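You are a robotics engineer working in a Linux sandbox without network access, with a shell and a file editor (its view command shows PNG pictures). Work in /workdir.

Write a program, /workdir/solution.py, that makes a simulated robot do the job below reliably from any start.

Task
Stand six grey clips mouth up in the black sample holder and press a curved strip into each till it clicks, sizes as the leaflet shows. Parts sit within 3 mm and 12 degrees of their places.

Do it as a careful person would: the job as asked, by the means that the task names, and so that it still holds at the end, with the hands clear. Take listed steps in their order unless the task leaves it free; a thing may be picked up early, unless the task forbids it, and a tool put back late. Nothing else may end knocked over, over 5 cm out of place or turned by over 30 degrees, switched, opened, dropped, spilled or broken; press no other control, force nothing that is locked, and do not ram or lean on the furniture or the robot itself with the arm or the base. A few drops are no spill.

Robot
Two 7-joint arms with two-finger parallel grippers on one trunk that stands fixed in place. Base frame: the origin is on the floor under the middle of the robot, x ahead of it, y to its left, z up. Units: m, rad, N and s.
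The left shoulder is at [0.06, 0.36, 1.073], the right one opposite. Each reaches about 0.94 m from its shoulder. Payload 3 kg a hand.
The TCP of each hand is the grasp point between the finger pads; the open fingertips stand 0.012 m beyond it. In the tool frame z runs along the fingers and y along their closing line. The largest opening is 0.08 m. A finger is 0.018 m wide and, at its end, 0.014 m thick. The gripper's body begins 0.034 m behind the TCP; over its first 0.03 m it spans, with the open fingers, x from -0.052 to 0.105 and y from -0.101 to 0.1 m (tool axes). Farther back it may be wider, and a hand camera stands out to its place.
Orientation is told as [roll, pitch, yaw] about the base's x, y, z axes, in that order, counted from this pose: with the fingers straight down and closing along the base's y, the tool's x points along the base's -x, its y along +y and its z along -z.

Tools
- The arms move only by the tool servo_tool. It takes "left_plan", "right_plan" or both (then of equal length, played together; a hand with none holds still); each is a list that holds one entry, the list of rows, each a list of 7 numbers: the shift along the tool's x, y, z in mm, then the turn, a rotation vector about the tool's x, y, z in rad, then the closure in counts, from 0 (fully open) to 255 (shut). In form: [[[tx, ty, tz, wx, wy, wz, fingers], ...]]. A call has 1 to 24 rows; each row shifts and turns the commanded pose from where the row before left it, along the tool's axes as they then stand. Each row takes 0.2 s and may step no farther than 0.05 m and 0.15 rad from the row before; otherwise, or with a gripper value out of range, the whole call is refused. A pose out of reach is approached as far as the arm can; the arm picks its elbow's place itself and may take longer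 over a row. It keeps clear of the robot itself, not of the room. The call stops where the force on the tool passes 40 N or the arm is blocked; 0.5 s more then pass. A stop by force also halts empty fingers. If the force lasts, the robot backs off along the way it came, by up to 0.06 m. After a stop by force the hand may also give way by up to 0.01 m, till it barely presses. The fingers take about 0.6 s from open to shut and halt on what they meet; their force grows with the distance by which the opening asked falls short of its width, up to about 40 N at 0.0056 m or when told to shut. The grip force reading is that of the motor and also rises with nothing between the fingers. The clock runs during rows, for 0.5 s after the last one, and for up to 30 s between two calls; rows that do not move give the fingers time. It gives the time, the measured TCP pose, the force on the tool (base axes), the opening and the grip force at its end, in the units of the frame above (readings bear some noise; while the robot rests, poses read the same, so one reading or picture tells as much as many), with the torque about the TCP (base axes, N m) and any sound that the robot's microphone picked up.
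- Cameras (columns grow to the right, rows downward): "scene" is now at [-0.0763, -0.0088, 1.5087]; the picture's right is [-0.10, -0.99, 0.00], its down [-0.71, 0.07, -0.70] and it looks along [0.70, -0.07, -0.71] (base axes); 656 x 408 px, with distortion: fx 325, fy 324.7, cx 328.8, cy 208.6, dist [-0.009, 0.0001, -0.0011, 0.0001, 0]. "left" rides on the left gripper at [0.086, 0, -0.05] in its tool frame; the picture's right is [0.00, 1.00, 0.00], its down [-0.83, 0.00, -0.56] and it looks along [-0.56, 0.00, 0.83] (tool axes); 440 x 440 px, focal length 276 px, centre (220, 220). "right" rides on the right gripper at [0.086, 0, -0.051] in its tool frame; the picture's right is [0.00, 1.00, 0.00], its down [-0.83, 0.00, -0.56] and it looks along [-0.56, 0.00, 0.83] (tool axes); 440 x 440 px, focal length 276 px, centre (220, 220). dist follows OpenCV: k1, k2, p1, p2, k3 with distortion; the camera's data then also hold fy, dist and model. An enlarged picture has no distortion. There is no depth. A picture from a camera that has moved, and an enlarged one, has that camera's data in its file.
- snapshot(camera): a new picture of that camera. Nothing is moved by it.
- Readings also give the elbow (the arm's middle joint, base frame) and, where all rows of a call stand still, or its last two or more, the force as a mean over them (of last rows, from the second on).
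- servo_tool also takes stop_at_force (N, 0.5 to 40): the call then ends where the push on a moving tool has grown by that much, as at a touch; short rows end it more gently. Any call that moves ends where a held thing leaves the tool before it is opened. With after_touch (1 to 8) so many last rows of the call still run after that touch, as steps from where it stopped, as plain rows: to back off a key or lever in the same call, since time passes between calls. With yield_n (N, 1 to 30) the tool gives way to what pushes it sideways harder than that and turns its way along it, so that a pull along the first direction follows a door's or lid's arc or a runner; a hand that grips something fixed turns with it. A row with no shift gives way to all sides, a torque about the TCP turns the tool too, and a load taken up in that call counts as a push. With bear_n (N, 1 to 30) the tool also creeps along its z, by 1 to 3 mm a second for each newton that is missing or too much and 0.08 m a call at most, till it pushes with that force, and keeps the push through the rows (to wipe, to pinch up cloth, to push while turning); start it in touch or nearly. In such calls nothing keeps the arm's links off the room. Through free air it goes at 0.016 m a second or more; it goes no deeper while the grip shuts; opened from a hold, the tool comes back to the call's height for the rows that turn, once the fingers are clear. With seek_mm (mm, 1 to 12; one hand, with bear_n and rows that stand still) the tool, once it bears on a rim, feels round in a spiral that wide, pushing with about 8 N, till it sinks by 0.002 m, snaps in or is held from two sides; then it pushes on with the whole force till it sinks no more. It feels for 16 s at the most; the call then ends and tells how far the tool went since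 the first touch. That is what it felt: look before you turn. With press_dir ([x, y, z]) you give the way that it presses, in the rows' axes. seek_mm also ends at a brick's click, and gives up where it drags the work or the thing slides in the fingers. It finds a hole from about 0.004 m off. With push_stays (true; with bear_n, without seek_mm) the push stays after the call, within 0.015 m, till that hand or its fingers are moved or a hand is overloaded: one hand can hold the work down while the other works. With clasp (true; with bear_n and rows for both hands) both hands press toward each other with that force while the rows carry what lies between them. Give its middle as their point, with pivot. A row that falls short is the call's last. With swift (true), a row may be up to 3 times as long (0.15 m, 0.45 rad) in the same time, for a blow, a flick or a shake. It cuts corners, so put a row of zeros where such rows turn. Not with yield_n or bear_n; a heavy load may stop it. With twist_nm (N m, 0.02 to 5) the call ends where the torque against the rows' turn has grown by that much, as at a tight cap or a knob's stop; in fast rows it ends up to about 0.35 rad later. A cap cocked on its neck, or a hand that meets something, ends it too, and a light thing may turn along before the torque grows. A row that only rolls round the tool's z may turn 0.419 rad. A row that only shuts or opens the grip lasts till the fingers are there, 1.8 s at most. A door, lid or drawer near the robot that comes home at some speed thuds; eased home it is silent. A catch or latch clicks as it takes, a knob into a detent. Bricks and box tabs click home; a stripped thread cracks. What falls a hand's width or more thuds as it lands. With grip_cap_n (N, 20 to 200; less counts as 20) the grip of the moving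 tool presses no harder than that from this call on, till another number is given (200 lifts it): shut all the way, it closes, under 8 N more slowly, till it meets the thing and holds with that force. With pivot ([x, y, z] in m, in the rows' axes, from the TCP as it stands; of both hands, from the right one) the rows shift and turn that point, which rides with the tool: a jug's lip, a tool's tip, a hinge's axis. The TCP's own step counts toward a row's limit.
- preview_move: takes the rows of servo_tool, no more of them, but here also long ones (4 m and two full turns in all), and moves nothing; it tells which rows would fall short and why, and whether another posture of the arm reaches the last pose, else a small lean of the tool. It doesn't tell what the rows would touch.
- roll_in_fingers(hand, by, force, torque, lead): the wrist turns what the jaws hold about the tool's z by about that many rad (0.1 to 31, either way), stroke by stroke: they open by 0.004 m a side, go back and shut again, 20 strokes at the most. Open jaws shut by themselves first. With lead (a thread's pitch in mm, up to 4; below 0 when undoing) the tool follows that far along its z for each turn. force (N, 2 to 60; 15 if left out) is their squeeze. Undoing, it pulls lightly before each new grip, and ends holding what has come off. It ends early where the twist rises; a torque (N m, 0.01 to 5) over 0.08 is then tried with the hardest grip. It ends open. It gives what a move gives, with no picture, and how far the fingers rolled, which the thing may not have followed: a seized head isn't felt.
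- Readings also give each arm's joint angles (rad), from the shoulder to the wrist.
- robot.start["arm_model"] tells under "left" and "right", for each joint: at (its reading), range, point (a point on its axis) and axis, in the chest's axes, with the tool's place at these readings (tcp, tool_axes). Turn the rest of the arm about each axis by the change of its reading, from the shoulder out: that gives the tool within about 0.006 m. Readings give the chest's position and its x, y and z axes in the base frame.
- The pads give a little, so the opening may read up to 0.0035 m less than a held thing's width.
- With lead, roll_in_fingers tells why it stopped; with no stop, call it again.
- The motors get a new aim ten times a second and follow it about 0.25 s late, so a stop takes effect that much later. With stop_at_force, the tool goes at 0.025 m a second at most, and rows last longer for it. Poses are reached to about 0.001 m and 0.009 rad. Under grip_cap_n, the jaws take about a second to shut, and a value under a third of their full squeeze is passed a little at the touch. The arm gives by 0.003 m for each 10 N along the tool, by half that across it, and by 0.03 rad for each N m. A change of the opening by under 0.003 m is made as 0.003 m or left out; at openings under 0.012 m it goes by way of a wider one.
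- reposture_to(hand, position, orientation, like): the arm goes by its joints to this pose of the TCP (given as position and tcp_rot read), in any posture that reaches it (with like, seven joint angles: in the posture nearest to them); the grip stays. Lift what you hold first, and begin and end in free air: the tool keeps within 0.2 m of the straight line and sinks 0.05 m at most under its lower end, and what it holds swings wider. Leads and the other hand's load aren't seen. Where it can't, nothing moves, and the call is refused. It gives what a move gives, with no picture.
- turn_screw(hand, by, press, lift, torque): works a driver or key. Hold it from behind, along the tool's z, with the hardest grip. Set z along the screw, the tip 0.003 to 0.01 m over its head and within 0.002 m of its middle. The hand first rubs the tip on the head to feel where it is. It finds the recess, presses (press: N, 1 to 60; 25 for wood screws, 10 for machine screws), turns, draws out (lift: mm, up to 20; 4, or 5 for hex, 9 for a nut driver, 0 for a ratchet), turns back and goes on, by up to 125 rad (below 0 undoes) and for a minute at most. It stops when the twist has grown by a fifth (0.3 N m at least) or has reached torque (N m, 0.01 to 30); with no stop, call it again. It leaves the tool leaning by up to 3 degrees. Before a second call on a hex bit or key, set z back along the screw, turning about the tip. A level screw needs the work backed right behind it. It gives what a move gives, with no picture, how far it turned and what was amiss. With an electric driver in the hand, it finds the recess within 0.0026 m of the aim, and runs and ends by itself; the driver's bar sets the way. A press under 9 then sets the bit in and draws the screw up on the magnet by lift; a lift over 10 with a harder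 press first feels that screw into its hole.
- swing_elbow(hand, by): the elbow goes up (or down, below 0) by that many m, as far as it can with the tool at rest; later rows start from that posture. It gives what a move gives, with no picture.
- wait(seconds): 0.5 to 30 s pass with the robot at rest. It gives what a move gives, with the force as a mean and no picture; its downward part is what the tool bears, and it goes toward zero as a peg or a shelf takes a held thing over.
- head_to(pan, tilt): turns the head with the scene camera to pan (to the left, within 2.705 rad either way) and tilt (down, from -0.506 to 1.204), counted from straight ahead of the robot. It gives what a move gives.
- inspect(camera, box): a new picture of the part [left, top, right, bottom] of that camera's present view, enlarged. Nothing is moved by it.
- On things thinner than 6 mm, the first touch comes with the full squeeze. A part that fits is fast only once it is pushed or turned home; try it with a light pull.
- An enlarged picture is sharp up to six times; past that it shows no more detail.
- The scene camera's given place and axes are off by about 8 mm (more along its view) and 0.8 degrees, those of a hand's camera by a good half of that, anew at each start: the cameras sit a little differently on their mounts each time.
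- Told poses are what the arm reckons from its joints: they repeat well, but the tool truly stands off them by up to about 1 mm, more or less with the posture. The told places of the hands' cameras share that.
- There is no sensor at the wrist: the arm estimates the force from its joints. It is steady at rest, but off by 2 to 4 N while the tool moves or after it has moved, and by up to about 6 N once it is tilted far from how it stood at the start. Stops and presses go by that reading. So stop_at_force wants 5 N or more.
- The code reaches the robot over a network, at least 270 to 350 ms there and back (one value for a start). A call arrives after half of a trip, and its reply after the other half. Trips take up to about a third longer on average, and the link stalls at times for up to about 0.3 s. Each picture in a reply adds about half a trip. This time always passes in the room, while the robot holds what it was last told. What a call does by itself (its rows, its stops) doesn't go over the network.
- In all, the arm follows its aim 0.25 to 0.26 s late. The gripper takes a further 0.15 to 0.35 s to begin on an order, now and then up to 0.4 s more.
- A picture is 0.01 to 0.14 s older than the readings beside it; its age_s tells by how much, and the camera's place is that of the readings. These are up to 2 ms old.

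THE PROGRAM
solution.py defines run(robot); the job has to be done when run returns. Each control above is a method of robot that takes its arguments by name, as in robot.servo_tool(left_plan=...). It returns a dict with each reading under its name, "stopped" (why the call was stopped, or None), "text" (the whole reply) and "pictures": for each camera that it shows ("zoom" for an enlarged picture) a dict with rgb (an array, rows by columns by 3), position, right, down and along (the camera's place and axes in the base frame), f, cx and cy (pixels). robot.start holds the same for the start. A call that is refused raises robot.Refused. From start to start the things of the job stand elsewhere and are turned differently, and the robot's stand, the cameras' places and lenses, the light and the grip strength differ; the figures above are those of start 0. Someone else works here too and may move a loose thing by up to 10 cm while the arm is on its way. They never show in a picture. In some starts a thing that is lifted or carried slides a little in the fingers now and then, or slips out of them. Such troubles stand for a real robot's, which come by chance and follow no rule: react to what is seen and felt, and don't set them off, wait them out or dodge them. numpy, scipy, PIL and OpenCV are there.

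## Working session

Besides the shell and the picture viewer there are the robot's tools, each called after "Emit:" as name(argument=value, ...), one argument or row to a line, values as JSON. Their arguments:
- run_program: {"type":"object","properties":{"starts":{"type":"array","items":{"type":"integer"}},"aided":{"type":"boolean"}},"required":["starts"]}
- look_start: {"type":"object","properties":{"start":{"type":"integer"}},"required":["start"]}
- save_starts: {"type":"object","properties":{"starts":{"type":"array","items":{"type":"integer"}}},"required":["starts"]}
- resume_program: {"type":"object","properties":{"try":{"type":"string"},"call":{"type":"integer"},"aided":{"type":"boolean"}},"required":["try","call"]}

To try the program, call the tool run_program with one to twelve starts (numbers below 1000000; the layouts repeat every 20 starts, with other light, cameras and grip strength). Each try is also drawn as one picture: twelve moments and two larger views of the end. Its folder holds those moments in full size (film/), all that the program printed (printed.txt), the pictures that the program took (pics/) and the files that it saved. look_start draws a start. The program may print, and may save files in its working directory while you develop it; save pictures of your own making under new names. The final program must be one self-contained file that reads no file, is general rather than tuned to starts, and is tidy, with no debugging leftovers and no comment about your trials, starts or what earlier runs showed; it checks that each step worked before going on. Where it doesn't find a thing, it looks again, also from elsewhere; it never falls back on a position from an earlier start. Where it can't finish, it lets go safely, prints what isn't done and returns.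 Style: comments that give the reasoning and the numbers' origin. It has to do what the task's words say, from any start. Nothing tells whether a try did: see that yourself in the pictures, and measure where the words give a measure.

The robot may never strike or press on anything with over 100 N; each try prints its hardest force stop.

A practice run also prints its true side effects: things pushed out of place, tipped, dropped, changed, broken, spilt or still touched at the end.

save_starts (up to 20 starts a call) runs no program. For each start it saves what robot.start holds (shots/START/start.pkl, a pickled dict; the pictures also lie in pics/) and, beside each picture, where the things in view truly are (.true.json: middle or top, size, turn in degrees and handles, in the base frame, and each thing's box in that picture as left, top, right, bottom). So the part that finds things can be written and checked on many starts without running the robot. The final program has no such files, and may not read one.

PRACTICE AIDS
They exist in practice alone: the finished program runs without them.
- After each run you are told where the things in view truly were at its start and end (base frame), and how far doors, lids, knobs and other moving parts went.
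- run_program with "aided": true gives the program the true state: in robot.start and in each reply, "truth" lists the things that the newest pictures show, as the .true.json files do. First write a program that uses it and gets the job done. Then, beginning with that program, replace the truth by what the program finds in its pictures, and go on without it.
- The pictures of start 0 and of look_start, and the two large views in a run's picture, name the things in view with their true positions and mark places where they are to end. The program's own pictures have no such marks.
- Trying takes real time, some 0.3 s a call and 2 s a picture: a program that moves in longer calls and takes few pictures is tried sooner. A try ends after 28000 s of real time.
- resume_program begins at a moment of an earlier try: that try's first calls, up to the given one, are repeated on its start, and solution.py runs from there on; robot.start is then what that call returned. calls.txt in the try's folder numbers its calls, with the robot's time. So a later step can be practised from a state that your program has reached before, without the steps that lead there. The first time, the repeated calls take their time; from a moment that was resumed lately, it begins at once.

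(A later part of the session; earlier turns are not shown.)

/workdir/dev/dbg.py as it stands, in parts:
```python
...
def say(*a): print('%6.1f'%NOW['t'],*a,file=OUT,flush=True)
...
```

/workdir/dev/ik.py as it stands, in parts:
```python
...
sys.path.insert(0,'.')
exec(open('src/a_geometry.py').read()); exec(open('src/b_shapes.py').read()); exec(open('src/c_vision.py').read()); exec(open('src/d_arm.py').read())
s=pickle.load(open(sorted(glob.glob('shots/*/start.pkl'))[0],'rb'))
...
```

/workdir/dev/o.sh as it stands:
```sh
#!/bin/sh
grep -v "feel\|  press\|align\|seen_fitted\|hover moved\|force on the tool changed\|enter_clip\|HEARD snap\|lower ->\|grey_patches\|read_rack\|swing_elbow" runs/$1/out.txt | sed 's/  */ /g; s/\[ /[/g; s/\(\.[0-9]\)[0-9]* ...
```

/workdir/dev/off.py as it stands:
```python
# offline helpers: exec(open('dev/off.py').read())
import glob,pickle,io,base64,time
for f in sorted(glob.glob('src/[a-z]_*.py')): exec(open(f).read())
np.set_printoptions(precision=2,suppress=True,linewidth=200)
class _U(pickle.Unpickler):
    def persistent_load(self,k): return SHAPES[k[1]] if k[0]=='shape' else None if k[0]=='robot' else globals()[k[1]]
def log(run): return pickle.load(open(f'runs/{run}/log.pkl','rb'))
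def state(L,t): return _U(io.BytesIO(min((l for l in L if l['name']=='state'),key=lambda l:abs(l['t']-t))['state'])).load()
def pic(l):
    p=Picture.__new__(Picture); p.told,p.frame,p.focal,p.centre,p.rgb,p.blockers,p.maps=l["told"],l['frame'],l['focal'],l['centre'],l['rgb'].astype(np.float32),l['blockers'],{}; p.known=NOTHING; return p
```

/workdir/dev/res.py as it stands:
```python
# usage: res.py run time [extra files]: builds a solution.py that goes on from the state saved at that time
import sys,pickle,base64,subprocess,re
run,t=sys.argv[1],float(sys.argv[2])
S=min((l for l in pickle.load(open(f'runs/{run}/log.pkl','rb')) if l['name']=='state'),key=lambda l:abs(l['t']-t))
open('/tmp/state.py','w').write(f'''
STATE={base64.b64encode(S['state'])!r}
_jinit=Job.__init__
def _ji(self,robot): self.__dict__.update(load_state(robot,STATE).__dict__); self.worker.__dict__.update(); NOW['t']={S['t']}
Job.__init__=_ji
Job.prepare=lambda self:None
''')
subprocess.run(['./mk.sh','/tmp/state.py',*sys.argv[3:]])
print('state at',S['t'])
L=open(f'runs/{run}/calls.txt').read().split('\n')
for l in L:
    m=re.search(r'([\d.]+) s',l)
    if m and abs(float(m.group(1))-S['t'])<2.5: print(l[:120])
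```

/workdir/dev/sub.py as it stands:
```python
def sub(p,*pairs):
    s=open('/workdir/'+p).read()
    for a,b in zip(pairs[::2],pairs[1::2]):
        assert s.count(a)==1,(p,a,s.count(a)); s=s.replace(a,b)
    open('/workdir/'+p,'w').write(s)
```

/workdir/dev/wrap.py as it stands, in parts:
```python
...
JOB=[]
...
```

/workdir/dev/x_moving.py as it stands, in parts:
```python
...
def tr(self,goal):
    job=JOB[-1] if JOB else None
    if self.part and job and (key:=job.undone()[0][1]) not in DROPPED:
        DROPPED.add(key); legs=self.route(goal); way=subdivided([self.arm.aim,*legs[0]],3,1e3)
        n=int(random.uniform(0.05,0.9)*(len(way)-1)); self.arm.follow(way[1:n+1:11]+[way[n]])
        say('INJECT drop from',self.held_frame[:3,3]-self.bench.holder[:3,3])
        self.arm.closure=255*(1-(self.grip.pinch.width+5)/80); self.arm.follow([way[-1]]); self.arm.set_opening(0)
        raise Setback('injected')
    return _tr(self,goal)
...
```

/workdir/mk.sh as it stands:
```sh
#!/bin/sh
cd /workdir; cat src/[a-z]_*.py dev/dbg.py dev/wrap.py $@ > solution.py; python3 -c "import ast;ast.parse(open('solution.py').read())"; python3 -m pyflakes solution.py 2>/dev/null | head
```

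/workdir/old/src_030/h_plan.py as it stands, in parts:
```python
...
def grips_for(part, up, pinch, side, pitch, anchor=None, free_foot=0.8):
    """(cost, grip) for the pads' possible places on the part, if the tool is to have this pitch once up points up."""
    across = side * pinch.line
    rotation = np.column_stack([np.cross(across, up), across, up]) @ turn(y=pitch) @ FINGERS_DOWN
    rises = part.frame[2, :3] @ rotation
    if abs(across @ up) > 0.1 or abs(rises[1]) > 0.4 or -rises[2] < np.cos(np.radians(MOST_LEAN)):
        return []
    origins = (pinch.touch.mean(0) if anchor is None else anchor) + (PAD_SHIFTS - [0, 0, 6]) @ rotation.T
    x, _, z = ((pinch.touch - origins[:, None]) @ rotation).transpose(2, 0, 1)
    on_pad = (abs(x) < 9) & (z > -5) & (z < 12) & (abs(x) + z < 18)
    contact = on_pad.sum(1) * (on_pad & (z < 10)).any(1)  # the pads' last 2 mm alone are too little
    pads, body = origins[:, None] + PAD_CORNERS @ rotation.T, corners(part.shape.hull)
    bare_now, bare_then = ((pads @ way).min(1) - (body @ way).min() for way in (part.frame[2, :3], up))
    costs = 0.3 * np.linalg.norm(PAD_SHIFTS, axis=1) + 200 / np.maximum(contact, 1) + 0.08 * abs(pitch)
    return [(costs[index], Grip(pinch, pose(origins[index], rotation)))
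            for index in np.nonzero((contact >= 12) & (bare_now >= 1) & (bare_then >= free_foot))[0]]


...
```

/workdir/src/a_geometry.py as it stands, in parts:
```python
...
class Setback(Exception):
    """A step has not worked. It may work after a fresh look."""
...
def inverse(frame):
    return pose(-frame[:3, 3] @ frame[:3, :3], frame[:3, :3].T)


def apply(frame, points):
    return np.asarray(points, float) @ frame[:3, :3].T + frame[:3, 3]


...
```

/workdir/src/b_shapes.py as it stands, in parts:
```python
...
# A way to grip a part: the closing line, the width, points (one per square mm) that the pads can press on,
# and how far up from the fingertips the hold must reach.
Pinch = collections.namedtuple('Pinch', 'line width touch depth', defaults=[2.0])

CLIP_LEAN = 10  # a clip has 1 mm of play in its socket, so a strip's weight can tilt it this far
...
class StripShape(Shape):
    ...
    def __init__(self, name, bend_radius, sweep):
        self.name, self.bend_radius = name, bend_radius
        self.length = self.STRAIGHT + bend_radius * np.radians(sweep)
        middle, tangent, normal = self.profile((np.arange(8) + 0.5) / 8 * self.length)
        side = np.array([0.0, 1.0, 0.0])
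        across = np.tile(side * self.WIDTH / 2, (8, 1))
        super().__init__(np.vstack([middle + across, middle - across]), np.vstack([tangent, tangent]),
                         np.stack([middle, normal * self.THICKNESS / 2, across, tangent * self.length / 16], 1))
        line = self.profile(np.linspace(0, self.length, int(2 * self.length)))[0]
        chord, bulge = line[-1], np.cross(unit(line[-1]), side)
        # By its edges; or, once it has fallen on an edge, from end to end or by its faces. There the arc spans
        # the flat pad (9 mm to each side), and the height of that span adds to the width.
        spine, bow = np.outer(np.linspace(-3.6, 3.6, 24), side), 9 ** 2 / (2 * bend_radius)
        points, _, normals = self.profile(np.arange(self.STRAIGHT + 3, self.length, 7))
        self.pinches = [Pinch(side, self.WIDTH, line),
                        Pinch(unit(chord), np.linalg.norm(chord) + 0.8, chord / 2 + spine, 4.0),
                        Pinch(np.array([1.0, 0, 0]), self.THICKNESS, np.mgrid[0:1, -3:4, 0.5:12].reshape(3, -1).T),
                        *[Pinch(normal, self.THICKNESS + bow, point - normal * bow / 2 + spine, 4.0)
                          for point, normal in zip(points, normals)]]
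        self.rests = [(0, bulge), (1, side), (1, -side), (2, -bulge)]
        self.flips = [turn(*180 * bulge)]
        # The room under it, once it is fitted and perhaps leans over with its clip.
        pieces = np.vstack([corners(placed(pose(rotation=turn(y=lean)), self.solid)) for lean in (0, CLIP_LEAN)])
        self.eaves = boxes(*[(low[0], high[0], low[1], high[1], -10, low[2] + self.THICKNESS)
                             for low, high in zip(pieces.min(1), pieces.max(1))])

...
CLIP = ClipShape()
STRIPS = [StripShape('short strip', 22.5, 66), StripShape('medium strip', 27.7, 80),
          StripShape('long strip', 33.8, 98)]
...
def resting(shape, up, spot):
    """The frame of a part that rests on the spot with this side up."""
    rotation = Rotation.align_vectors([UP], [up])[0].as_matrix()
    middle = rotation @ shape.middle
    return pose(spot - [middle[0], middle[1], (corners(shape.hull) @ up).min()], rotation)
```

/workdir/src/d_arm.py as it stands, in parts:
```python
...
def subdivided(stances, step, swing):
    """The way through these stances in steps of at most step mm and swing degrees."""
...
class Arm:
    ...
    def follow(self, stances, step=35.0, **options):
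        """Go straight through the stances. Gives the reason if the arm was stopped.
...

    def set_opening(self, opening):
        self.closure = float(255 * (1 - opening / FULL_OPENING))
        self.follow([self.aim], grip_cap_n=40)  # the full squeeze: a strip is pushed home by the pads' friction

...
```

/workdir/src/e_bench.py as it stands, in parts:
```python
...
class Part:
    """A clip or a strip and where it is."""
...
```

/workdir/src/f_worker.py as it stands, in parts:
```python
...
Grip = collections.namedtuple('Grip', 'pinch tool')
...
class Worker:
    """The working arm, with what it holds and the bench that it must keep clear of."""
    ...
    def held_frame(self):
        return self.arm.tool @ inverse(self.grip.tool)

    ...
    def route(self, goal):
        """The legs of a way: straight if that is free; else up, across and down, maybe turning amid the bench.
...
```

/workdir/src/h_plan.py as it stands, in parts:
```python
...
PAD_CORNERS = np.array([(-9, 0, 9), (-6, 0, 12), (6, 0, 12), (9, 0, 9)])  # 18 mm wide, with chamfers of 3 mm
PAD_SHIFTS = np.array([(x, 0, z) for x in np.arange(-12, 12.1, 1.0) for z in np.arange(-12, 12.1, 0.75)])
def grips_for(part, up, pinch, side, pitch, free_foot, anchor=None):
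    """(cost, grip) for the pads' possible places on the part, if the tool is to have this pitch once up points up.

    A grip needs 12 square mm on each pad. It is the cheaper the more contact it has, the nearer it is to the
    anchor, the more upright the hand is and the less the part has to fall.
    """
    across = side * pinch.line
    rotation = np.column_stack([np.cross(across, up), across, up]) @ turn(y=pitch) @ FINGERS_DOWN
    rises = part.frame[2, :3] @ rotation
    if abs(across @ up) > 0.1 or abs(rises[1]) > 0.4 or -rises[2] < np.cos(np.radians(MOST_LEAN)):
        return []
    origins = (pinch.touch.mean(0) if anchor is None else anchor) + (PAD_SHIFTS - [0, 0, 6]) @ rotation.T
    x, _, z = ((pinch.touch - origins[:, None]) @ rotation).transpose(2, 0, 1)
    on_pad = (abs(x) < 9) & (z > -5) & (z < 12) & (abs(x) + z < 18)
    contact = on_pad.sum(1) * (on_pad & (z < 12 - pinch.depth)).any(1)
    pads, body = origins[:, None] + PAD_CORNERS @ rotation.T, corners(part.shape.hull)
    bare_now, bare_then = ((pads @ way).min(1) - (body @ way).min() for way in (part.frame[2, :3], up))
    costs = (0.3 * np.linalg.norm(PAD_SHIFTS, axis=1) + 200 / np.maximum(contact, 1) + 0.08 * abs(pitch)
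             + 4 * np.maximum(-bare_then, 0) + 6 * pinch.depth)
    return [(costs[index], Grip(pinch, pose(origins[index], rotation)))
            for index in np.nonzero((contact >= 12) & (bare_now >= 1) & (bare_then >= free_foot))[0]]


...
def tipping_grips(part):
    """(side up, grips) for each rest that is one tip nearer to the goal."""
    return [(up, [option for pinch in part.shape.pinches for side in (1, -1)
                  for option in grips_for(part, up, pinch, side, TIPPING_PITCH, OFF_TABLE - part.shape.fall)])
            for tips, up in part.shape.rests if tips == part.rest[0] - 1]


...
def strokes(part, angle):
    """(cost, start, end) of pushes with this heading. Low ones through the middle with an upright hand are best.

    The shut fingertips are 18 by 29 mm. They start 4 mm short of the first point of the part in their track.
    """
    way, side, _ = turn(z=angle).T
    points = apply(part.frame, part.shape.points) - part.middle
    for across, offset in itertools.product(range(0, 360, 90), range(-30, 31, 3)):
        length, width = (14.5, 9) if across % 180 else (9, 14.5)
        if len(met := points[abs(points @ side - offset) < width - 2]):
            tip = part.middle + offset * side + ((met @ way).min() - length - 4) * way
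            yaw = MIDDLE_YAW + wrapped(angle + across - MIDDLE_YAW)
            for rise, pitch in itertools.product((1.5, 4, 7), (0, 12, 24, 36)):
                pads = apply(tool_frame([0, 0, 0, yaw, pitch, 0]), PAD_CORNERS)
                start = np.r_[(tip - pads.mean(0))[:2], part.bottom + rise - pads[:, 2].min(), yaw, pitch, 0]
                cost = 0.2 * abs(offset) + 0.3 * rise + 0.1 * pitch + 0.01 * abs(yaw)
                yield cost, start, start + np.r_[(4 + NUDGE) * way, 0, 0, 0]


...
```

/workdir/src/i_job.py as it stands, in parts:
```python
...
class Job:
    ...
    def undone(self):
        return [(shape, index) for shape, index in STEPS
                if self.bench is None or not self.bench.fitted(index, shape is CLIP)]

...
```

Emit:
resume_program(
  try="044_start72",
  call=444,
)

```text
start 72: the program ran to its end; ended at 941 s after 277 calls; force stops 0; side effects: none; picture: runs/050_start72/film.png
truly, at the start (base frame, m): upright grey clip middle [0.526, 0.047, 0.747], turned 32.0 degrees; upright grey clip middle [0.616, -0.036, 0.747], turned -66.0 degrees; upright grey clip middle [0.616, -0.144, 0.747], turned -55.0 degrees; upright grey clip middle [0.547, -0.114, 0.755], turned -102.0 degrees; upright grey clip middle [0.602, -0.27, 0.747], turned 31.0 degrees; short sample strip middle [0.662, -0.154, 0.762], turned -90.0 degrees; short sample strip middle [0.662, -0.046, 0.762], turned -90.0 degrees; medium sample strip middle [0.667, -0.19, 0.765], turned -90.0 degrees; medium sample strip middle [0.667, -0.082, 0.765], turned -90.0 degrees; long sample strip middle [0.675, -0.01, 0.768], turned -90.0 degrees; long sample strip middle [0.675, -0.118, 0.768], turned -90.0 degrees; white sample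 box left lid wing middle [0.56, 0.252, 0.741], turned to 0.0 degrees (shut 90.0, open 0.0); yellow packet middle [0.65, 0.252, 0.75], turned -85.0 degrees; orange packet middle [0.65, 0.34, 0.75], turned -94.0 degrees; white sample box lid middle [0.445, 0.255, 0.741], turned to 0.0 degrees (shut 90.0, open 0.0); white sample box lid flap middle [0.445, 0.159, 0.741], turned to 0.0 degrees (shut 90.0, open 0.0)
truly, at the end (base frame, m): upright grey clip middle [0.561, -0.19, 0.755], turned -90.0 degrees; upright grey clip middle [0.561, -0.154, 0.755], turned -90.0 degrees; upright grey clip middle [0.56, -0.046, 0.755], turned -90.0 degrees; upright grey clip middle [0.561, -0.082, 0.755], turned -90.0 degrees; upright grey clip middle [0.56, -0.01, 0.755], turned -90.0 degrees; upright grey clip middle [0.561, -0.118, 0.755], turned -90.0 degrees; short sample strip middle [0.566, -0.046, 0.766], turned -90.0 degrees; short sample strip middle [0.566, -0.01, 0.766], turned -90.0 degrees; medium sample strip middle [0.575, -0.118, 0.768], turned -90.0 degrees; medium sample strip middle [0.575, -0.082, 0.768], turned -90.0 degrees; long sample strip middle [0.583, -0.19, 0.77], turned -90.0 degrees; long sample strip middle [0.583, -0.154, 0.77], turned -90.0 degrees; leaflet middle [0.794, -0.13, 0.873], turned -90.0 degrees; white sample box middle [0.445, 0.462, 0.741], turned -180.0 degrees; white sample box back wall middle [0.445, 0.356, 0.741], turned to -0.0 degrees (shut 90.0, open 0.0); white sample box right side middle [0.319, 0.462, 0.741], turned to 0.0 degrees (shut 90.0, open 0.0)
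truly, parts that move: white sample box left lid wing turns from 90 (shut) to 0 (open) degrees: 0 at the start, 0 to 0 on the way, 0 at the end; white sample box lid turns from 90 (shut) to 0 (open) degrees: 0 at the start, 0 to 0 on the way, 0 at the end; white sample box lid flap turns from 90 (shut) to 0 (open) degrees: 0 at the start, 0 to 0 on the way, 0 at the end; white sample box back wall turns from 90 (shut) to 0 (open) degrees: -0 at the start, -0 to -0 on the way, -0 at the end; white sample box right side turns from 90 (shut) to 0 (open) degrees: 0 at the start, 0 to 0 on the way, 0 at the end; white sample box right back ear turns from 90 (shut) to 0 (open) degrees: 0 at the start, 0 to 0 on the way, 0 at the end; white sample box front wall turns from 90 (shut) to 0 (open) degrees: -0 at the start, -0 to -0 on the way, -0 at the end
```

```bash
cd /workdir; dev/o.sh 050_start72 220 | grep -v "read_row\|STEP\|NONE"; grep SHORT runs/050_start72/out.txt
```

```text
 638.2 examine -> [611.3 -98.4 745.0] => long strip at [601.4 -85.5 743.7] up=[0. 1. -0.] yaw=143 q=0.9/241 rival 73 n=2 (1.7s)
 638.2 nudge_for -> long strip at [601.4 -85.5 743.7] up=[0. 1. -0.] yaw=143 (array([614.7, -123.9, 757.4, 0. , 24. , 0. ]), array([614.7, -105.9, 757.4, 0. , 24. , 0. ])) (3.4s)
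 657.0 nudge -> [614.2 -105.4 792.5 0.1 23.8 -0.2] (0.0s)
 657.0 SETBACK no long strip is found that the hand can take q 0.6/73 rival 0 n=2
 682.0 examine -> [609.1 -88.0 745.0] => long strip at [601.6 -71.3 743.7] up=[0. 1. -0.] yaw=143 q=0.9/235 rival 82 n=2 (2.4s)
 682.0 nudge_for -> long strip at [601.6 -71.3 743.7] up=[0. 1. -0.] yaw=143 (array([611.9, -116.6, 754.9, 0. , 24. , 0. ]), array([611.9, -98.6, 754.9, 0. , 24. , 0. ])) (2.1s)
 703.1 nudge -> [611.5 -115.9 788.7 -0.1 23.8 -0. ] (0.0s)
 703.1 SETBACK no long strip is found that the hand can take q 0.7/93 rival 0 n=2
 728.6 examine -> [611.1 -76.2 745.0] => long strip at [602.1 -68.7 743.7] up=[0. 1. -0.] yaw=143 q=0.9/217 rival 89 n=2 (2.7s)
 728.6 nudge_for -> long strip at [602.1 -68.7 743.7] up=[0. 1. -0.] yaw=143 (array([612.4, -114.0, 754.9, 0. , 24. , 0. ]), array([612.4, -96.0, 754.9, 0. , 24. , 0. ])) (2.2s)
 749.7 nudge -> [611.6 -113.3 789.1 -0.3 24.0 -0.1] (0.0s)
 749.7 SETBACK no long strip is found that the hand can take q 0.6/67 rival 0 n=2
 776.7 examine -> [611.8 -72.9 745.0] => long strip at [604.0 -65.0 743.7] up=[0. 1. -0.] yaw=142 q=0.9/211 rival 143 n=2 (2.6s)
 776.7 nudge_for -> long strip at [604.0 -65.0 743.7] up=[0. 1. -0.] yaw=142 (array([614.3, -110.4, 754.9, 0. , 24. , 0. ]), array([614.3, -92.4, 754.9, 0. , 24. , 0. ])) (1.8s)
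 798.2 nudge -> [614.1 -92.5 789.9 0.0 23.8 -0.2] (0.0s)
 798.2 SETBACK no long strip is found that the hand can take q 0.7/120 rival 0 n=2
 823.2 examine -> [606.2 -70.6 745.0] => long strip at [601.6 -56.4 743.7] up=[0. 1. -0.] yaw=132 q=0.9/228 rival 98 n=2 (2.0s)
 823.2 next_move -> long strip at [601.6 -56.4 743.7] up=[0. 1. -0.] yaw=132 slack 0: w=1.2 pick [605.1 -76.1 756.2 41.7 15. 0. ] to [493.2 -325.9 756.2 30.1 15. -0. ] (0.9s)
 843.5 pick -> q=0.8 [601.4 -55.8 743.7] w=1.1 dev [0.1 0. 0.0 0. 0.0 0. ]
 843.5 carry long strip tip height 66 legs [3, 1] (0.2s)
 858.1 next_move -> long strip at [493.8 -305.9 743.7] up=[0. 1. 0.] yaw=120 slack 4.5: w=60.3 pick [494.8 -306.6 754.0 -19.5 44. 0. ] to [459.6 -301.1 744.9 -29.8 -46. -0. ] (0.3s)
 871.7 pick -> q=0.8 [494.4 -306.5 743.7] w=59.1 dev [0.7 0. -1.2 -0. 0.2 -0. ]
 871.7 carry long strip tip height 15 legs [3, 1] (0.0s)
 885.7 next_move -> long strip at [468.8 -305.9 743.6] up=[-0.7 0. 0.6] yaw=60 slack 4.5: w=7.4 pick [465.0 -312.4 758.0 60.1 41.7 -0. ] to GOAL (0.0s)
 897.6 pick -> q=0.9 [472.2 -301.2 743.6] w=6.7 dev [0.4 0. -0.0 0. 0.0 0. ]
 897.6 carry long strip tip height 38 legs [1] (0.0s)
 904.5 carry long strip tip height 49 legs [3, 1] (0.0s)
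 920.6 press_home -> True F=[-2.2 0.4 13.3] foot z 1.5 (0.0s)
 941.2 END
```

```bash
cd /workdir; awk '$1>682 && $1<800' runs/050_start72/out.txt | grep "STOP\|lower\|nudge ->" | cut -c1-190; cat dev/x_drop.py | head -5; grep -c . dev/x_drop.py
```

```text
 700.1 lower -> 34.7/35.0 F=[-0.7 -0.4  2.3] (0.0s)
 701.5 STOP right [ 612.  -115.7  755.4] [-1.1  0.2  1.2]  the force on the tool changed by as much as was asked; the comma
 703.1 nudge -> [ 611.5  -115.9   788.7    -0.17   23.89   -0.  ] (0.0s)
 746.6 lower -> 34.6/35.0 F=[-1.3  0.1  1.3] (0.0s)
 748.1 STOP right [ 613.  -111.9  755.5] [-0.8  2.9  1. ]  the force on the tool changed by as much as was asked; the comma
 749.7 nudge -> [ 611.6  -113.3   789.1    -0.31   24.01   -0.16] (0.0s)
 793.8 STOP right [ 614.7 -110.7  755.4] [-1.  -0.3  0.1]  the force on the tool changed by as much as was asked; the comma
 793.8 lower -> 33.9/35.0 F=[-1.  -0.3  0.1] (0.0s)
 798.2 nudge -> [614.1  -92.5  789.9    0.05  23.89  -0.22] (0.0s)

# dev only: make the held part fall once per step, at a share of its first way
MAX_SETBACKS,MAX_TIME=14,3000
import random
DROPPED=set()
31
```

```bash
cd /workdir; sed -i 's/itertools.product((1.5, 4, 7), (0, 12, 24, 36))/itertools.product((2.5, 5, 7.5), (0, 12, 24, 36))/' src/h_plan.py; cat > dev/x_strips.py <<'EOF'
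# dev only: every strip falls once, on the move, somewhere on its first way
MAX_SETBACKS,MAX_TIME=22,3000
import random,sys
DROPPED=set()
_tr=Worker.travel
def tr(self,goal):
    job=JOB[-1] if JOB else None
    if self.part and job and self.part.shape is not CLIP and (key:=job.undone()[0][1]) not in DROPPED:
        DROPPED.add(key); legs=self.route(goal); way=subdivided([self.arm.aim,*legs[0]],3,1e3)
        n=max(1,int(random.uniform(0.05,0.8)*(len(way)-1))); self.arm.follow(way[1:n+1:11]+[way[n]])
        say('INJECT drop from',self.held_frame[:3,3]-self.bench.holder[:3,3])
        self.arm.closure=255*(1-(self.grip.pinch.width+5)/80); self.arm.follow([way[min(n+12,len(way)-1)]]); self.arm.set_opening(0)
        raise Setback('injected')
    return _tr(self,goal)
Worker.travel=tr
EOF
python3 dev/res.py 044_start99 426 dev/x_strips.py
```

```text
state at 426.4
299 425.0 s servo_tool
300 426.4 s servo_tool
301 426.8 s inspect
302 427.3 s preview_move
303 427.7 s preview_move
```

Emit:
resume_program(
  try="044_start99",
  call=301,
)

```text
start 99: the program ran to its end; ended at 1457 s after 816 calls; force stops 0; side effects: sh strip4 on the floor; picture: runs/051_start99/film.png
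truly, at the start (base frame, m): upright grey clip middle [0.612, -0.224, 0.75], turned -42.0 degrees; upright grey clip middle [0.622, -0.323, 0.747], turned -67.0 degrees; upright grey clip middle [0.651, -0.01, 0.747], turned -139.0 degrees; upright grey clip middle [0.577, 0.068, 0.747], turned 28.0 degrees; upright grey clip middle [0.57, -0.21, 0.742], turned 94.0 degrees; upright grey clip middle [0.525, -0.251, 0.747], turned -60.0 degrees; short sample strip middle [0.712, -0.154, 0.762], turned -90.0 degrees; short sample strip middle [0.712, -0.046, 0.762], turned -90.0 degrees; medium sample strip middle [0.717, -0.19, 0.765], turned -90.0 degrees; medium sample strip middle [0.717, -0.082, 0.765], turned -90.0 degrees; long sample strip middle [0.725, -0.01, 0.768], turned -90.0 degrees; long sample strip middle [0.725, -0.118, 0.768], turned -90.0 degrees; white sample box lid flap middle [0.495, 0.16, 0.741], turned to 0.0 degrees (shut 90.0, open 0.0); white sample box lid middle [0.495, 0.256, 0.741], turned to 0.0 degrees (shut 90.0, open 0.0); white sample box left lid wing middle [0.61, 0.253, 0.741], turned to 0.0 degrees (shut 90.0, open 0.0); ink pad middle [0.41, -0.598, 0.828], turned -180.0 degrees
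truly, at the end (base frame, m): upright grey clip middle [0.61, -0.19, 0.755], turned -91.0 degrees; upright grey clip middle [0.61, -0.118, 0.755], turned -89.0 degrees; upright grey clip middle [0.61, -0.01, 0.755], turned -90.0 degrees; upright grey clip middle [0.611, -0.046, 0.755], turned -90.0 degrees; upright grey clip middle [0.61, -0.153, 0.755], turned -90.0 degrees; upright grey clip middle [0.611, -0.082, 0.755], turned -90.0 degrees; short sample strip middle [0.616, -0.01, 0.766], turned -90.0 degrees; short sample strip middle [0.619, -0.046, 0.765], turned -90.0 degrees; medium sample strip middle [0.625, -0.082, 0.768], turned -90.0 degrees; long sample strip middle [0.725, -0.01, 0.768], turned -90.0 degrees; long sample strip middle [0.725, -0.118, 0.768], turned -90.0 degrees; white sample box right side middle [0.369, 0.462, 0.741], turned to 0.0 degrees (shut 90.0, open 0.0); white sample box right back ear middle [0.369, 0.357, 0.741], turned to 0.0 degrees (shut 90.0, open 0.0); white sample box middle [0.495, 0.462, 0.741], turned -180.0 degrees; white sample box back wall middle [0.495, 0.356, 0.741], turned to -0.0 degrees (shut 90.0, open 0.0); white sample box right front ear middle [0.369, 0.569, 0.741], turned to -0.0 degrees (shut 90.0, open 0.0)
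truly, parts that move: white sample box lid flap turns from 90 (shut) to 0 (open) degrees: 0 at the start, 0 to 0 on the way, 0 at the end; white sample box lid turns from 90 (shut) to 0 (open) degrees: 0 at the start, 0 to 0 on the way, 0 at the end; white sample box left lid wing turns from 90 (shut) to 0 (open) degrees: 0 at the start, 0 to 0 on the way, 0 at the end; white sample box right side turns from 90 (shut) to 0 (open) degrees: 0 at the start, 0 to 0 on the way, 0 at the end; white sample box right back ear turns from 90 (shut) to 0 (open) degrees: 0 at the start, 0 to 0 on the way, 0 at the end; white sample box back wall turns from 90 (shut) to 0 (open) degrees: -0 at the start, -0 to -0 on the way, -0 at the end; white sample box right front ear turns from 90 (shut) to 0 (open) degrees: -0 at the start, -0 to -0 on the way, -0 at the end; white sample box right lid wing turns from 90 (shut) to 0 (open) degrees: 0 at the start, 0 to 0 on the way, 0 at the end
Stopped: no medium strip is found that the hand can take
Not done: the medium strip at place 4 from the left.
Not done: the long strip at place 5 from the left.
Not done: the long strip at place 6 from the left.
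```

```bash
cd /workdir; dev/o.sh 051_start99 200 | grep -v "read_row\|STEP\|SEEK\|carry\|sank"; grep SHORT runs/051_start99/out.txt
```

```text
 426.4 next_move -> short strip at [710.3 -44.8 762.4] up=[-0.0 -0. 1. ] yaw=0 slack 0.0: w=7.4 pick [708.6 -44.8 774.5 0.1 -5. -0. ] to GOAL (0.1s)
 439.2 pick -> q=0.9 [711.2 -45.5 762.4] w=6.7 dev [-0.8 0. -0.0 0. 0.0 0. ]
 440.6 INJECT drop from [65.2 63.5 22.9]
 443.8 SETBACK injected q 0.9
 466.5 examine -> [664.6 3.0 744.8] => short strip at [666.5 2.7 745.5] up=[0.9 -0. -0.3] yaw=99 q=0.8/99 rival 45 n=2 (1.3s)
 466.5 next_move -> short strip at [710.6 -152.8 762.4] up=[-0.0 -0. 1. ] yaw=0 slack 1.5: w=7.4 pick [706.8 -152.8 774.4 0.1 -5. -0. ] to GOAL (0.1s)
 481.1 pick -> q=0.9 [710.8 -153.4 762.4] w=6.7 dev [-0.2 0. -0.5 0. -0.2 0. ]
 510.7 press_home -> True F=[-4.8 -1.3 16.7] foot z 1.0 (0.0s)
 515.0 next_move -> short strip at [666.5 2.7 745.5] up=[0.9 -0. -0.3] yaw=99 slack 0.0: w=7.4 pick [665.0 12.9 754.1 -81.4 -15. -0. ] to [492.4 31.2 754.1 -90.2 -15. -0. ] (0.5s)
 530.5 pick -> q=0.6 [667.1 2.7 745.5] w=6.4 dev [0.3 0. -0.9 0. 0.0 0. ]
 532.3 INJECT drop from [15.6 88.9 50.2]
 535.3 SETBACK injected q 0.6
 567.7 examine -> [591.0 5.1 744.8] => short strip at [583.7 0.5 745.6] up=[-0.8 -0. 0.5] yaw=11 q=0.9/213 rival 87 n=3 (3.5s)
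 567.7 next_move -> short strip at [583.7 0.5 745.6] up=[-0.8 -0. 0.5] yaw=11 slack 1.5: w=7.4 pick [587.5 1.2 761.5 11.4 1.7 -0.0] to [524.9 45.7 756.2 -0.2 15. 0. ] (1.3s)
 584.1 pick -> q=0.9 [584.3 0.9 745.6] w=6.4 dev [-0.0 0. -0.7 0. -0.1 0. ]
 597.0 next_move -> short strip at [517.5 45.7 741.6] up=[-0.9 0. 0.3] yaw=-0 slack 1.5: w=7.4 pick [526.4 45.7 753.9 -0.2 43.7 0. ] to GOAL (0.0s)
 607.3 pick -> q=0.9 [517.7 47.5 741.6] w=6.7 dev [0.1 0. -1.6 0. -0.2 0. ]
 644.2 press_home -> True F=[1.7 -0.7 21.1] foot z 0.4 (0.0s)
 648.5 next_move -> medium strip at [714.9 -80.8 766.1] up=[-0.0 -0. 1. ] yaw=0 slack 0.0: w=7.4 pick [707.7 -80.8 774.5 0.1 -5. -0. ] to GOAL (0.0s)
 660.2 pick -> q=0.9 [715.6 -81.5 766.1] w=6.7 dev [-0.3 0. 0.4 0. -0.1 0. ]
 661.9 INJECT drop from [62.8 17.8 23.2]
 665.0 SETBACK injected q 0.9
 690.3 examine -> [655.8 -62.3 744.8] => medium strip at [653.5 -64.1 749.1 ] up=[0.7 0.0 -0.6] yaw=25 q=0.8/160 rival 55 n=2 (1.9s)
 690.3 next_move -> medium strip at [715.1 -188.8 766.1] up=[-0.0 -0. 1. ] yaw=0 slack 1.5: w=7.4 pick [707.8 -188.8 773.7 0.1 3. -0. ] to GOAL (0.0s)
 705.7 pick -> q=0.9 [715.6 -189.6 766.1] w=6.7 dev [0.1 0. 0.0 0. -0.0 0. ]
 725.8 press_home -> True F=[-0.8 -0.5 2.3] foot z 1.7 (0.0s)
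 730.8 next_move -> medium strip at [653.5 -64.1 749.1 ] up=[0.7 0.0 -0.6] yaw=25 slack 0.0: w=7.4 pick [650.8 -65.3 754.5 24.1 10.7 -0.4 ] to [539.2 -257.7 753.2 59.7 -0. 0. ] (1.1s)
 744.1 pick -> q=0.7 [653.5 -64.0 749.1 ] w=6.7 dev [-0.4 0. 0.2 0. -0.0 0. ]
 745.9 INJECT drop from [7.0 -6.2 68.9 ]
 749.1 SETBACK injected q 0.7
 776.4 examine -> [667.1 -84.2 744.8] => medium strip at [664.8 -84.2 748.8] up=[0.9 0. -0.2] yaw=-149 q=0.8/121 rival 50 n=2 (2.3s)
 776.4 next_move -> medium strip at [664.8 -84.2 748.8] up=[0.9 0. -0.2] yaw=-149 slack 1.5: NONE (4.9s)
 776.4 next_move -> medium strip at [664.8 -84.2 748.8] up=[0.9 0. -0.2] yaw=-149 slack 0: w=7.4 pick [658.7 -87.9 757.2 30.8 15.0 0.1] to [541.2 -245.2 754.7 -90.2 0. 0. ] (1.3s)
 798.9 pick -> q=0.7 [663.4 -86.3 748.8] w=6.4 dev [-2.7 0. -0.6 0. -0.1 0. ]
 814.5 next_move -> medium strip at [541.2 -254.3 748.4] up=[0.8 0. -0.5 ] yaw=90 slack 1.5: w=46.2 pick [550.3 -254.6 754.1 -0.2 44. 0. ] to [486.7 20.6 752.6 -0.2 -46. 0. ] (0.9s)
 829.4 opening 0.0 for 46.2
 829.4 SETBACK the medium strip has slipped q 0.9
 856.4 examine -> [526.1 -273.8 744.8] => medium strip at [526.1 -273.3 749.0] up=[0.7 -0. -0.6] yaw=66 q=0.9/167 rival 76 n=2 (2.0s)
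 856.4 next_move -> medium strip at [526.1 -273.3 749.0] up=[0.7 -0. -0.6] yaw=66 slack 3.0: w=7.4 pick [522.3 -282.3 755.8 -113.3 -10.7 -0.1] to [541.0 -290.2 753.2 -90.2 0. 0. ] (0.9s)
 877.7 pick -> q=0.9 [527.6 -273.8 749.0] w=6.7 dev [-0.0 0. 0.2 0. 0.1 0. ]
 888.5 next_move -> medium strip at [541.1 -279.3 748.4] up=[0.8 0. -0.5 ] yaw=90 slack 3.0: w=46.2 pick [550.2 -279.6 754.1 -0.2 44. 0. ] to [486.7 20.6 752.6 -0.2 -46. 0. ] (0.8s)
 904.5 STOP right [550.3 -276.8 761.9] [-1.8 1. -1.4] the held thing left the tool; the commanded pose is now the meas
 905.5 HEARD thud, thud
 908.6 SETBACK the medium strip does not come up q 0.8
 959.4 examine -> [652.5 -81.0 744.8] => None q=nothing n=3 (34.1s)
 984.6 SETBACK no medium strip is found that the hand can take q 0.3/-126 rival 0 n=3
1015.7 SETBACK no medium strip is found that the hand can take q 0.0/-235 rival 0 n=2
1073.5 examine -> [652.3 -80.4 744.8] => None q=nothing n=3 (36.8s)
1095.9 SETBACK no medium strip is found that the hand can take q 0.3/-87 rival 0 n=3
1126.4 SETBACK no medium strip is found that the hand can take q 0.0/-219 rival 0 n=2
1180.9 examine -> [652.4 -80.4 744.8] => None q=nothing n=3 (40.0s)
1211.2 SETBACK no medium strip is found that the hand can take q 0.4/-65 rival 0 n=3
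1242.3 SETBACK no medium strip is found that the hand can take q 0.0/-217 rival 0 n=2
1299.4 examine -> [652.4 -80.7 744.8] => None q=nothing n=3 (44.5s)
1332.1 SETBACK no medium strip is found that the hand can take q 0.2/-211 rival 0 n=3
1365.3 SETBACK no medium strip is found that the hand can take q 0.0/-227 rival 0 n=2
1425.9 examine -> [652.8 -81.0 744.8] => None q=nothing n=3 (41.3s)
1451.6 SETBACK no medium strip is found that the hand can take q 0.4/-73 rival 0 n=3
1456.8 END
```

```bash
cd /workdir; cat > /tmp/e.py <<'EOF'
from sub import sub
sub('src/b_shapes.py','''# and how far up from the fingertips the hold must reach.
Pinch = collections.namedtuple('Pinch', 'line width touch depth', defaults=[2.0])
''','''# how far up from the fingertips the hold must reach, and the squeeze. A strip is pushed home by the pads' friction,
# so that takes the full squeeze; from end to end it would spring out under more than the gripper's least.
Pinch = collections.namedtuple('Pinch', 'line width touch depth squeeze', defaults=[2.0, 40])
''','chord / 2 + spine, 4.0)','chord / 2 + spine, 4.0, 20)')
sub('src/d_arm.py','''    def set_opening(self, opening):''','''    def set_opening(self, opening, squeeze=40):''',
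'''grip_cap_n=40)  # the full squeeze: a strip is pushed home by the pads' friction''','''grip_cap_n=squeeze)''')
sub('src/f_worker.py','''        arm.set_opening(0)
        # Closing''','''        arm.set_opening(0, grip.pinch.squeeze)
        # Closing''')
sub('src/h_plan.py','''    anchor, the more upright the hand is and the less the part has to fall.
''','''    anchor and the more upright the hand is.
''','''    costs = (0.3 * np.linalg.norm(PAD_SHIFTS, axis=1) + 200 / np.maximum(contact, 1) + 0.08 * abs(pitch)
             + 4 * np.maximum(-bare_then, 0) + 6 * pinch.depth)
''','''    costs = 0.3 * np.linalg.norm(PAD_SHIFTS, axis=1) + 200 / np.maximum(contact, 1) + 0.08 * abs(pitch)
''','''    return [(costs[index], Grip(''','''    return [(costs[index] + 6 * pinch.depth, Grip(''')
EOF
cd dev; PYTHONPATH=. python3 /tmp/e.py; cd ..; python3 dev/lint.py
cat > /tmp/t.py <<'EOF'
exec(open('dev/off.py').read())
for sh in STRIPS:
  for _,up in sh.rests[1::2]:
    p=Part(sh,resting(sh,up,np.zeros(3)))
    for u,o in tipping_grips(p):
        if not o: print(sh.name,up,'none'); continue
        c,g=min(o,key=lambda x:x[0]); t=apply(inverse(g.tool),g.pinch.touch)
        m=resting(sh,u,np.zeros(3)); print(sh.name,up,'->',u,'touch in tool',t[0],t[-1],'low pad then %.1f'%apply(m@g.tool,PAD_CORNERS)[:,2].min())
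EOF
python3 /tmp/t.py; grep "== STEP" runs/051_start99/out.txt | sed -n 8,14p
```

```text
unused ['_', 'run']
undefined set()
blank lines before ----||def pose(position=(0, 0, 0), rotat
blank lines before ----||def boxes(*spans):|    """The soli
1778 lines
short strip [0. 1. 0.] -> [-0.93  0.    0.38] touch in tool [-6.5  -0.   13.09] [-1.5  -0.    7.91] low pad then -7.8
short strip [ 0.93 -0.   -0.38] -> [0. 1. 0.] touch in tool [ 0.59 -0.   10.75] [-4.59 -0.    5.75] low pad then -4.7
short strip [ 0.93 -0.   -0.38] -> [-0. -1. -0.] touch in tool [-4.59  0.    5.75] [ 0.59  0.   10.75] low pad then -4.7
medium strip [0. 1. 0.] -> [-0.86  0.    0.5 ] touch in tool [-6.5   0.   13.09] [-1.5   0.    7.91] low pad then -7.8
medium strip [ 0.86 -0.   -0.5 ] -> [0. 1. 0.] touch in tool [2.59 0.   8.5 ] [-2.59  0.    3.5 ] low pad then -4.9
medium strip [ 0.86 -0.   -0.5 ] -> [-0. -1. -0.] touch in tool [-2.59 -0.    3.5 ] [ 2.59 -0.    8.5 ] low pad then -4.9
long strip [0. 1. 0.] -> [-0.76  0.    0.65] touch in tool [-6.5  -0.   13.09] [-1.5  -0.    7.91] low pad then -7.9
long strip [ 0.76 -0.   -0.65] -> [0. 1. 0.] touch in tool [ 2.59 -0.    8.5 ] [-2.59 -0.    3.5 ] low pad then -4.9
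long strip [ 0.76 -0.   -0.65] -> [-0. -1. -0.] touch in tool [-2.59  0.    3.5 ] [2.59 0.   8.5 ] low pad then -4.9
 730.8 == STEP medium strip 3
 752.0 == STEP medium strip 3
 814.5 == STEP medium strip 3
 832.5 == STEP medium strip 3
 888.5 == STEP medium strip 3
 911.9 == STEP medium strip 3
 984.6 == STEP medium strip 3
```

```bash
cd /workdir; echo "DROPPED.update(range(4))" > /tmp/m2.py; python3 dev/res.py 051_start99 814.5 dev/x_strips.py /tmp/m2.py
```

```text
state at 814.5
612 813.1 s servo_tool
613 814.5 s swing_elbow
614 814.9 s preview_move
615 816.0 s preview_move
616 816.4 s preview_move
```

Emit:
resume_program(
  try="051_start99",
  call=613,
)

```text
start 99: the program ran to its end; ended at 2081 s after 955 calls; force stops 1, the hardest at 40 N; side effects: none; picture: runs/052_start99/film.png
truly, at the start (base frame, m): upright grey clip middle [0.612, -0.224, 0.75], turned -42.0 degrees; upright grey clip middle [0.622, -0.323, 0.747], turned -67.0 degrees; upright grey clip middle [0.651, -0.01, 0.747], turned -139.0 degrees; upright grey clip middle [0.577, 0.068, 0.747], turned 28.0 degrees; upright grey clip middle [0.57, -0.21, 0.742], turned 94.0 degrees; upright grey clip middle [0.525, -0.251, 0.747], turned -60.0 degrees; short sample strip middle [0.712, -0.154, 0.762], turned -90.0 degrees; short sample strip middle [0.712, -0.046, 0.762], turned -90.0 degrees; medium sample strip middle [0.717, -0.19, 0.765], turned -90.0 degrees; medium sample strip middle [0.717, -0.082, 0.765], turned -90.0 degrees; long sample strip middle [0.725, -0.01, 0.768], turned -90.0 degrees; long sample strip middle [0.725, -0.118, 0.768], turned -90.0 degrees; white sample box lid flap middle [0.495, 0.16, 0.741], turned to 0.0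 degrees (shut 90.0, open 0.0); white sample box lid middle [0.495, 0.256, 0.741], turned to 0.0 degrees (shut 90.0, open 0.0); white sample box left lid wing middle [0.61, 0.253, 0.741], turned to 0.0 degrees (shut 90.0, open 0.0); ink pad middle [0.41, -0.598, 0.828], turned -180.0 degrees
truly, at the end (base frame, m): upright grey clip middle [0.61, -0.19, 0.755], turned -91.0 degrees; upright grey clip middle [0.611, -0.118, 0.755], turned -90.0 degrees; upright grey clip middle [0.61, -0.01, 0.755], turned -90.0 degrees; upright grey clip middle [0.611, -0.046, 0.755], turned -90.0 degrees; upright grey clip middle [0.611, -0.153, 0.755], turned -90.0 degrees; upright grey clip middle [0.611, -0.082, 0.755], turned -90.0 degrees; short sample strip middle [0.616, -0.01, 0.766], turned -90.0 degrees; short sample strip middle [0.619, -0.046, 0.765], turned -90.0 degrees; medium sample strip middle [0.625, -0.082, 0.768], turned -90.0 degrees; medium sample strip middle [0.625, -0.118, 0.768], turned -90.0 degrees; long sample strip middle [0.653, -0.086, 0.755], turned 70.0 degrees; long sample strip middle [0.633, -0.153, 0.77], turned -90.0 degrees; leaflet middle [0.844, -0.13, 0.873], turned -90.0 degrees; white sample box right side middle [0.369, 0.462, 0.741], turned to 0.0 degrees (shut 90.0, open 0.0); white sample box right back ear middle [0.369, 0.357, 0.741], turned to 0.0 degrees (shut 90.0, open 0.0); white sample box middle [0.495, 0.462, 0.741], turned -180.0 degrees
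truly, parts that move: white sample box lid flap turns from 90 (shut) to 0 (open) degrees: 0 at the start, 0 to 0 on the way, 0 at the end; white sample box lid turns from 90 (shut) to 0 (open) degrees: 0 at the start, 0 to 0 on the way, 0 at the end; white sample box left lid wing turns from 90 (shut) to 0 (open) degrees: 0 at the start, 0 to 0 on the way, 0 at the end; white sample box right side turns from 90 (shut) to 0 (open) degrees: 0 at the start, 0 to 0 on the way, 0 at the end; white sample box right back ear turns from 90 (shut) to 0 (open) degrees: 0 at the start, 0 to 0 on the way, 0 at the end; white sample box back wall turns from 90 (shut) to 0 (open) degrees: -0 at the start, -0 to -0 on the way, -0 at the end; white sample box right front ear turns from 90 (shut) to 0 (open) degrees: -0 at the start, -0 to -0 on the way, -0 at the end; white sample box right lid wing turns from 90 (shut) to 0 (open) degrees: 0 at the start, 0 to 0 on the way, 0 at the end
Stopped: no long strip is found that the hand can take
Not done: the long strip at place 6 from the left.
```

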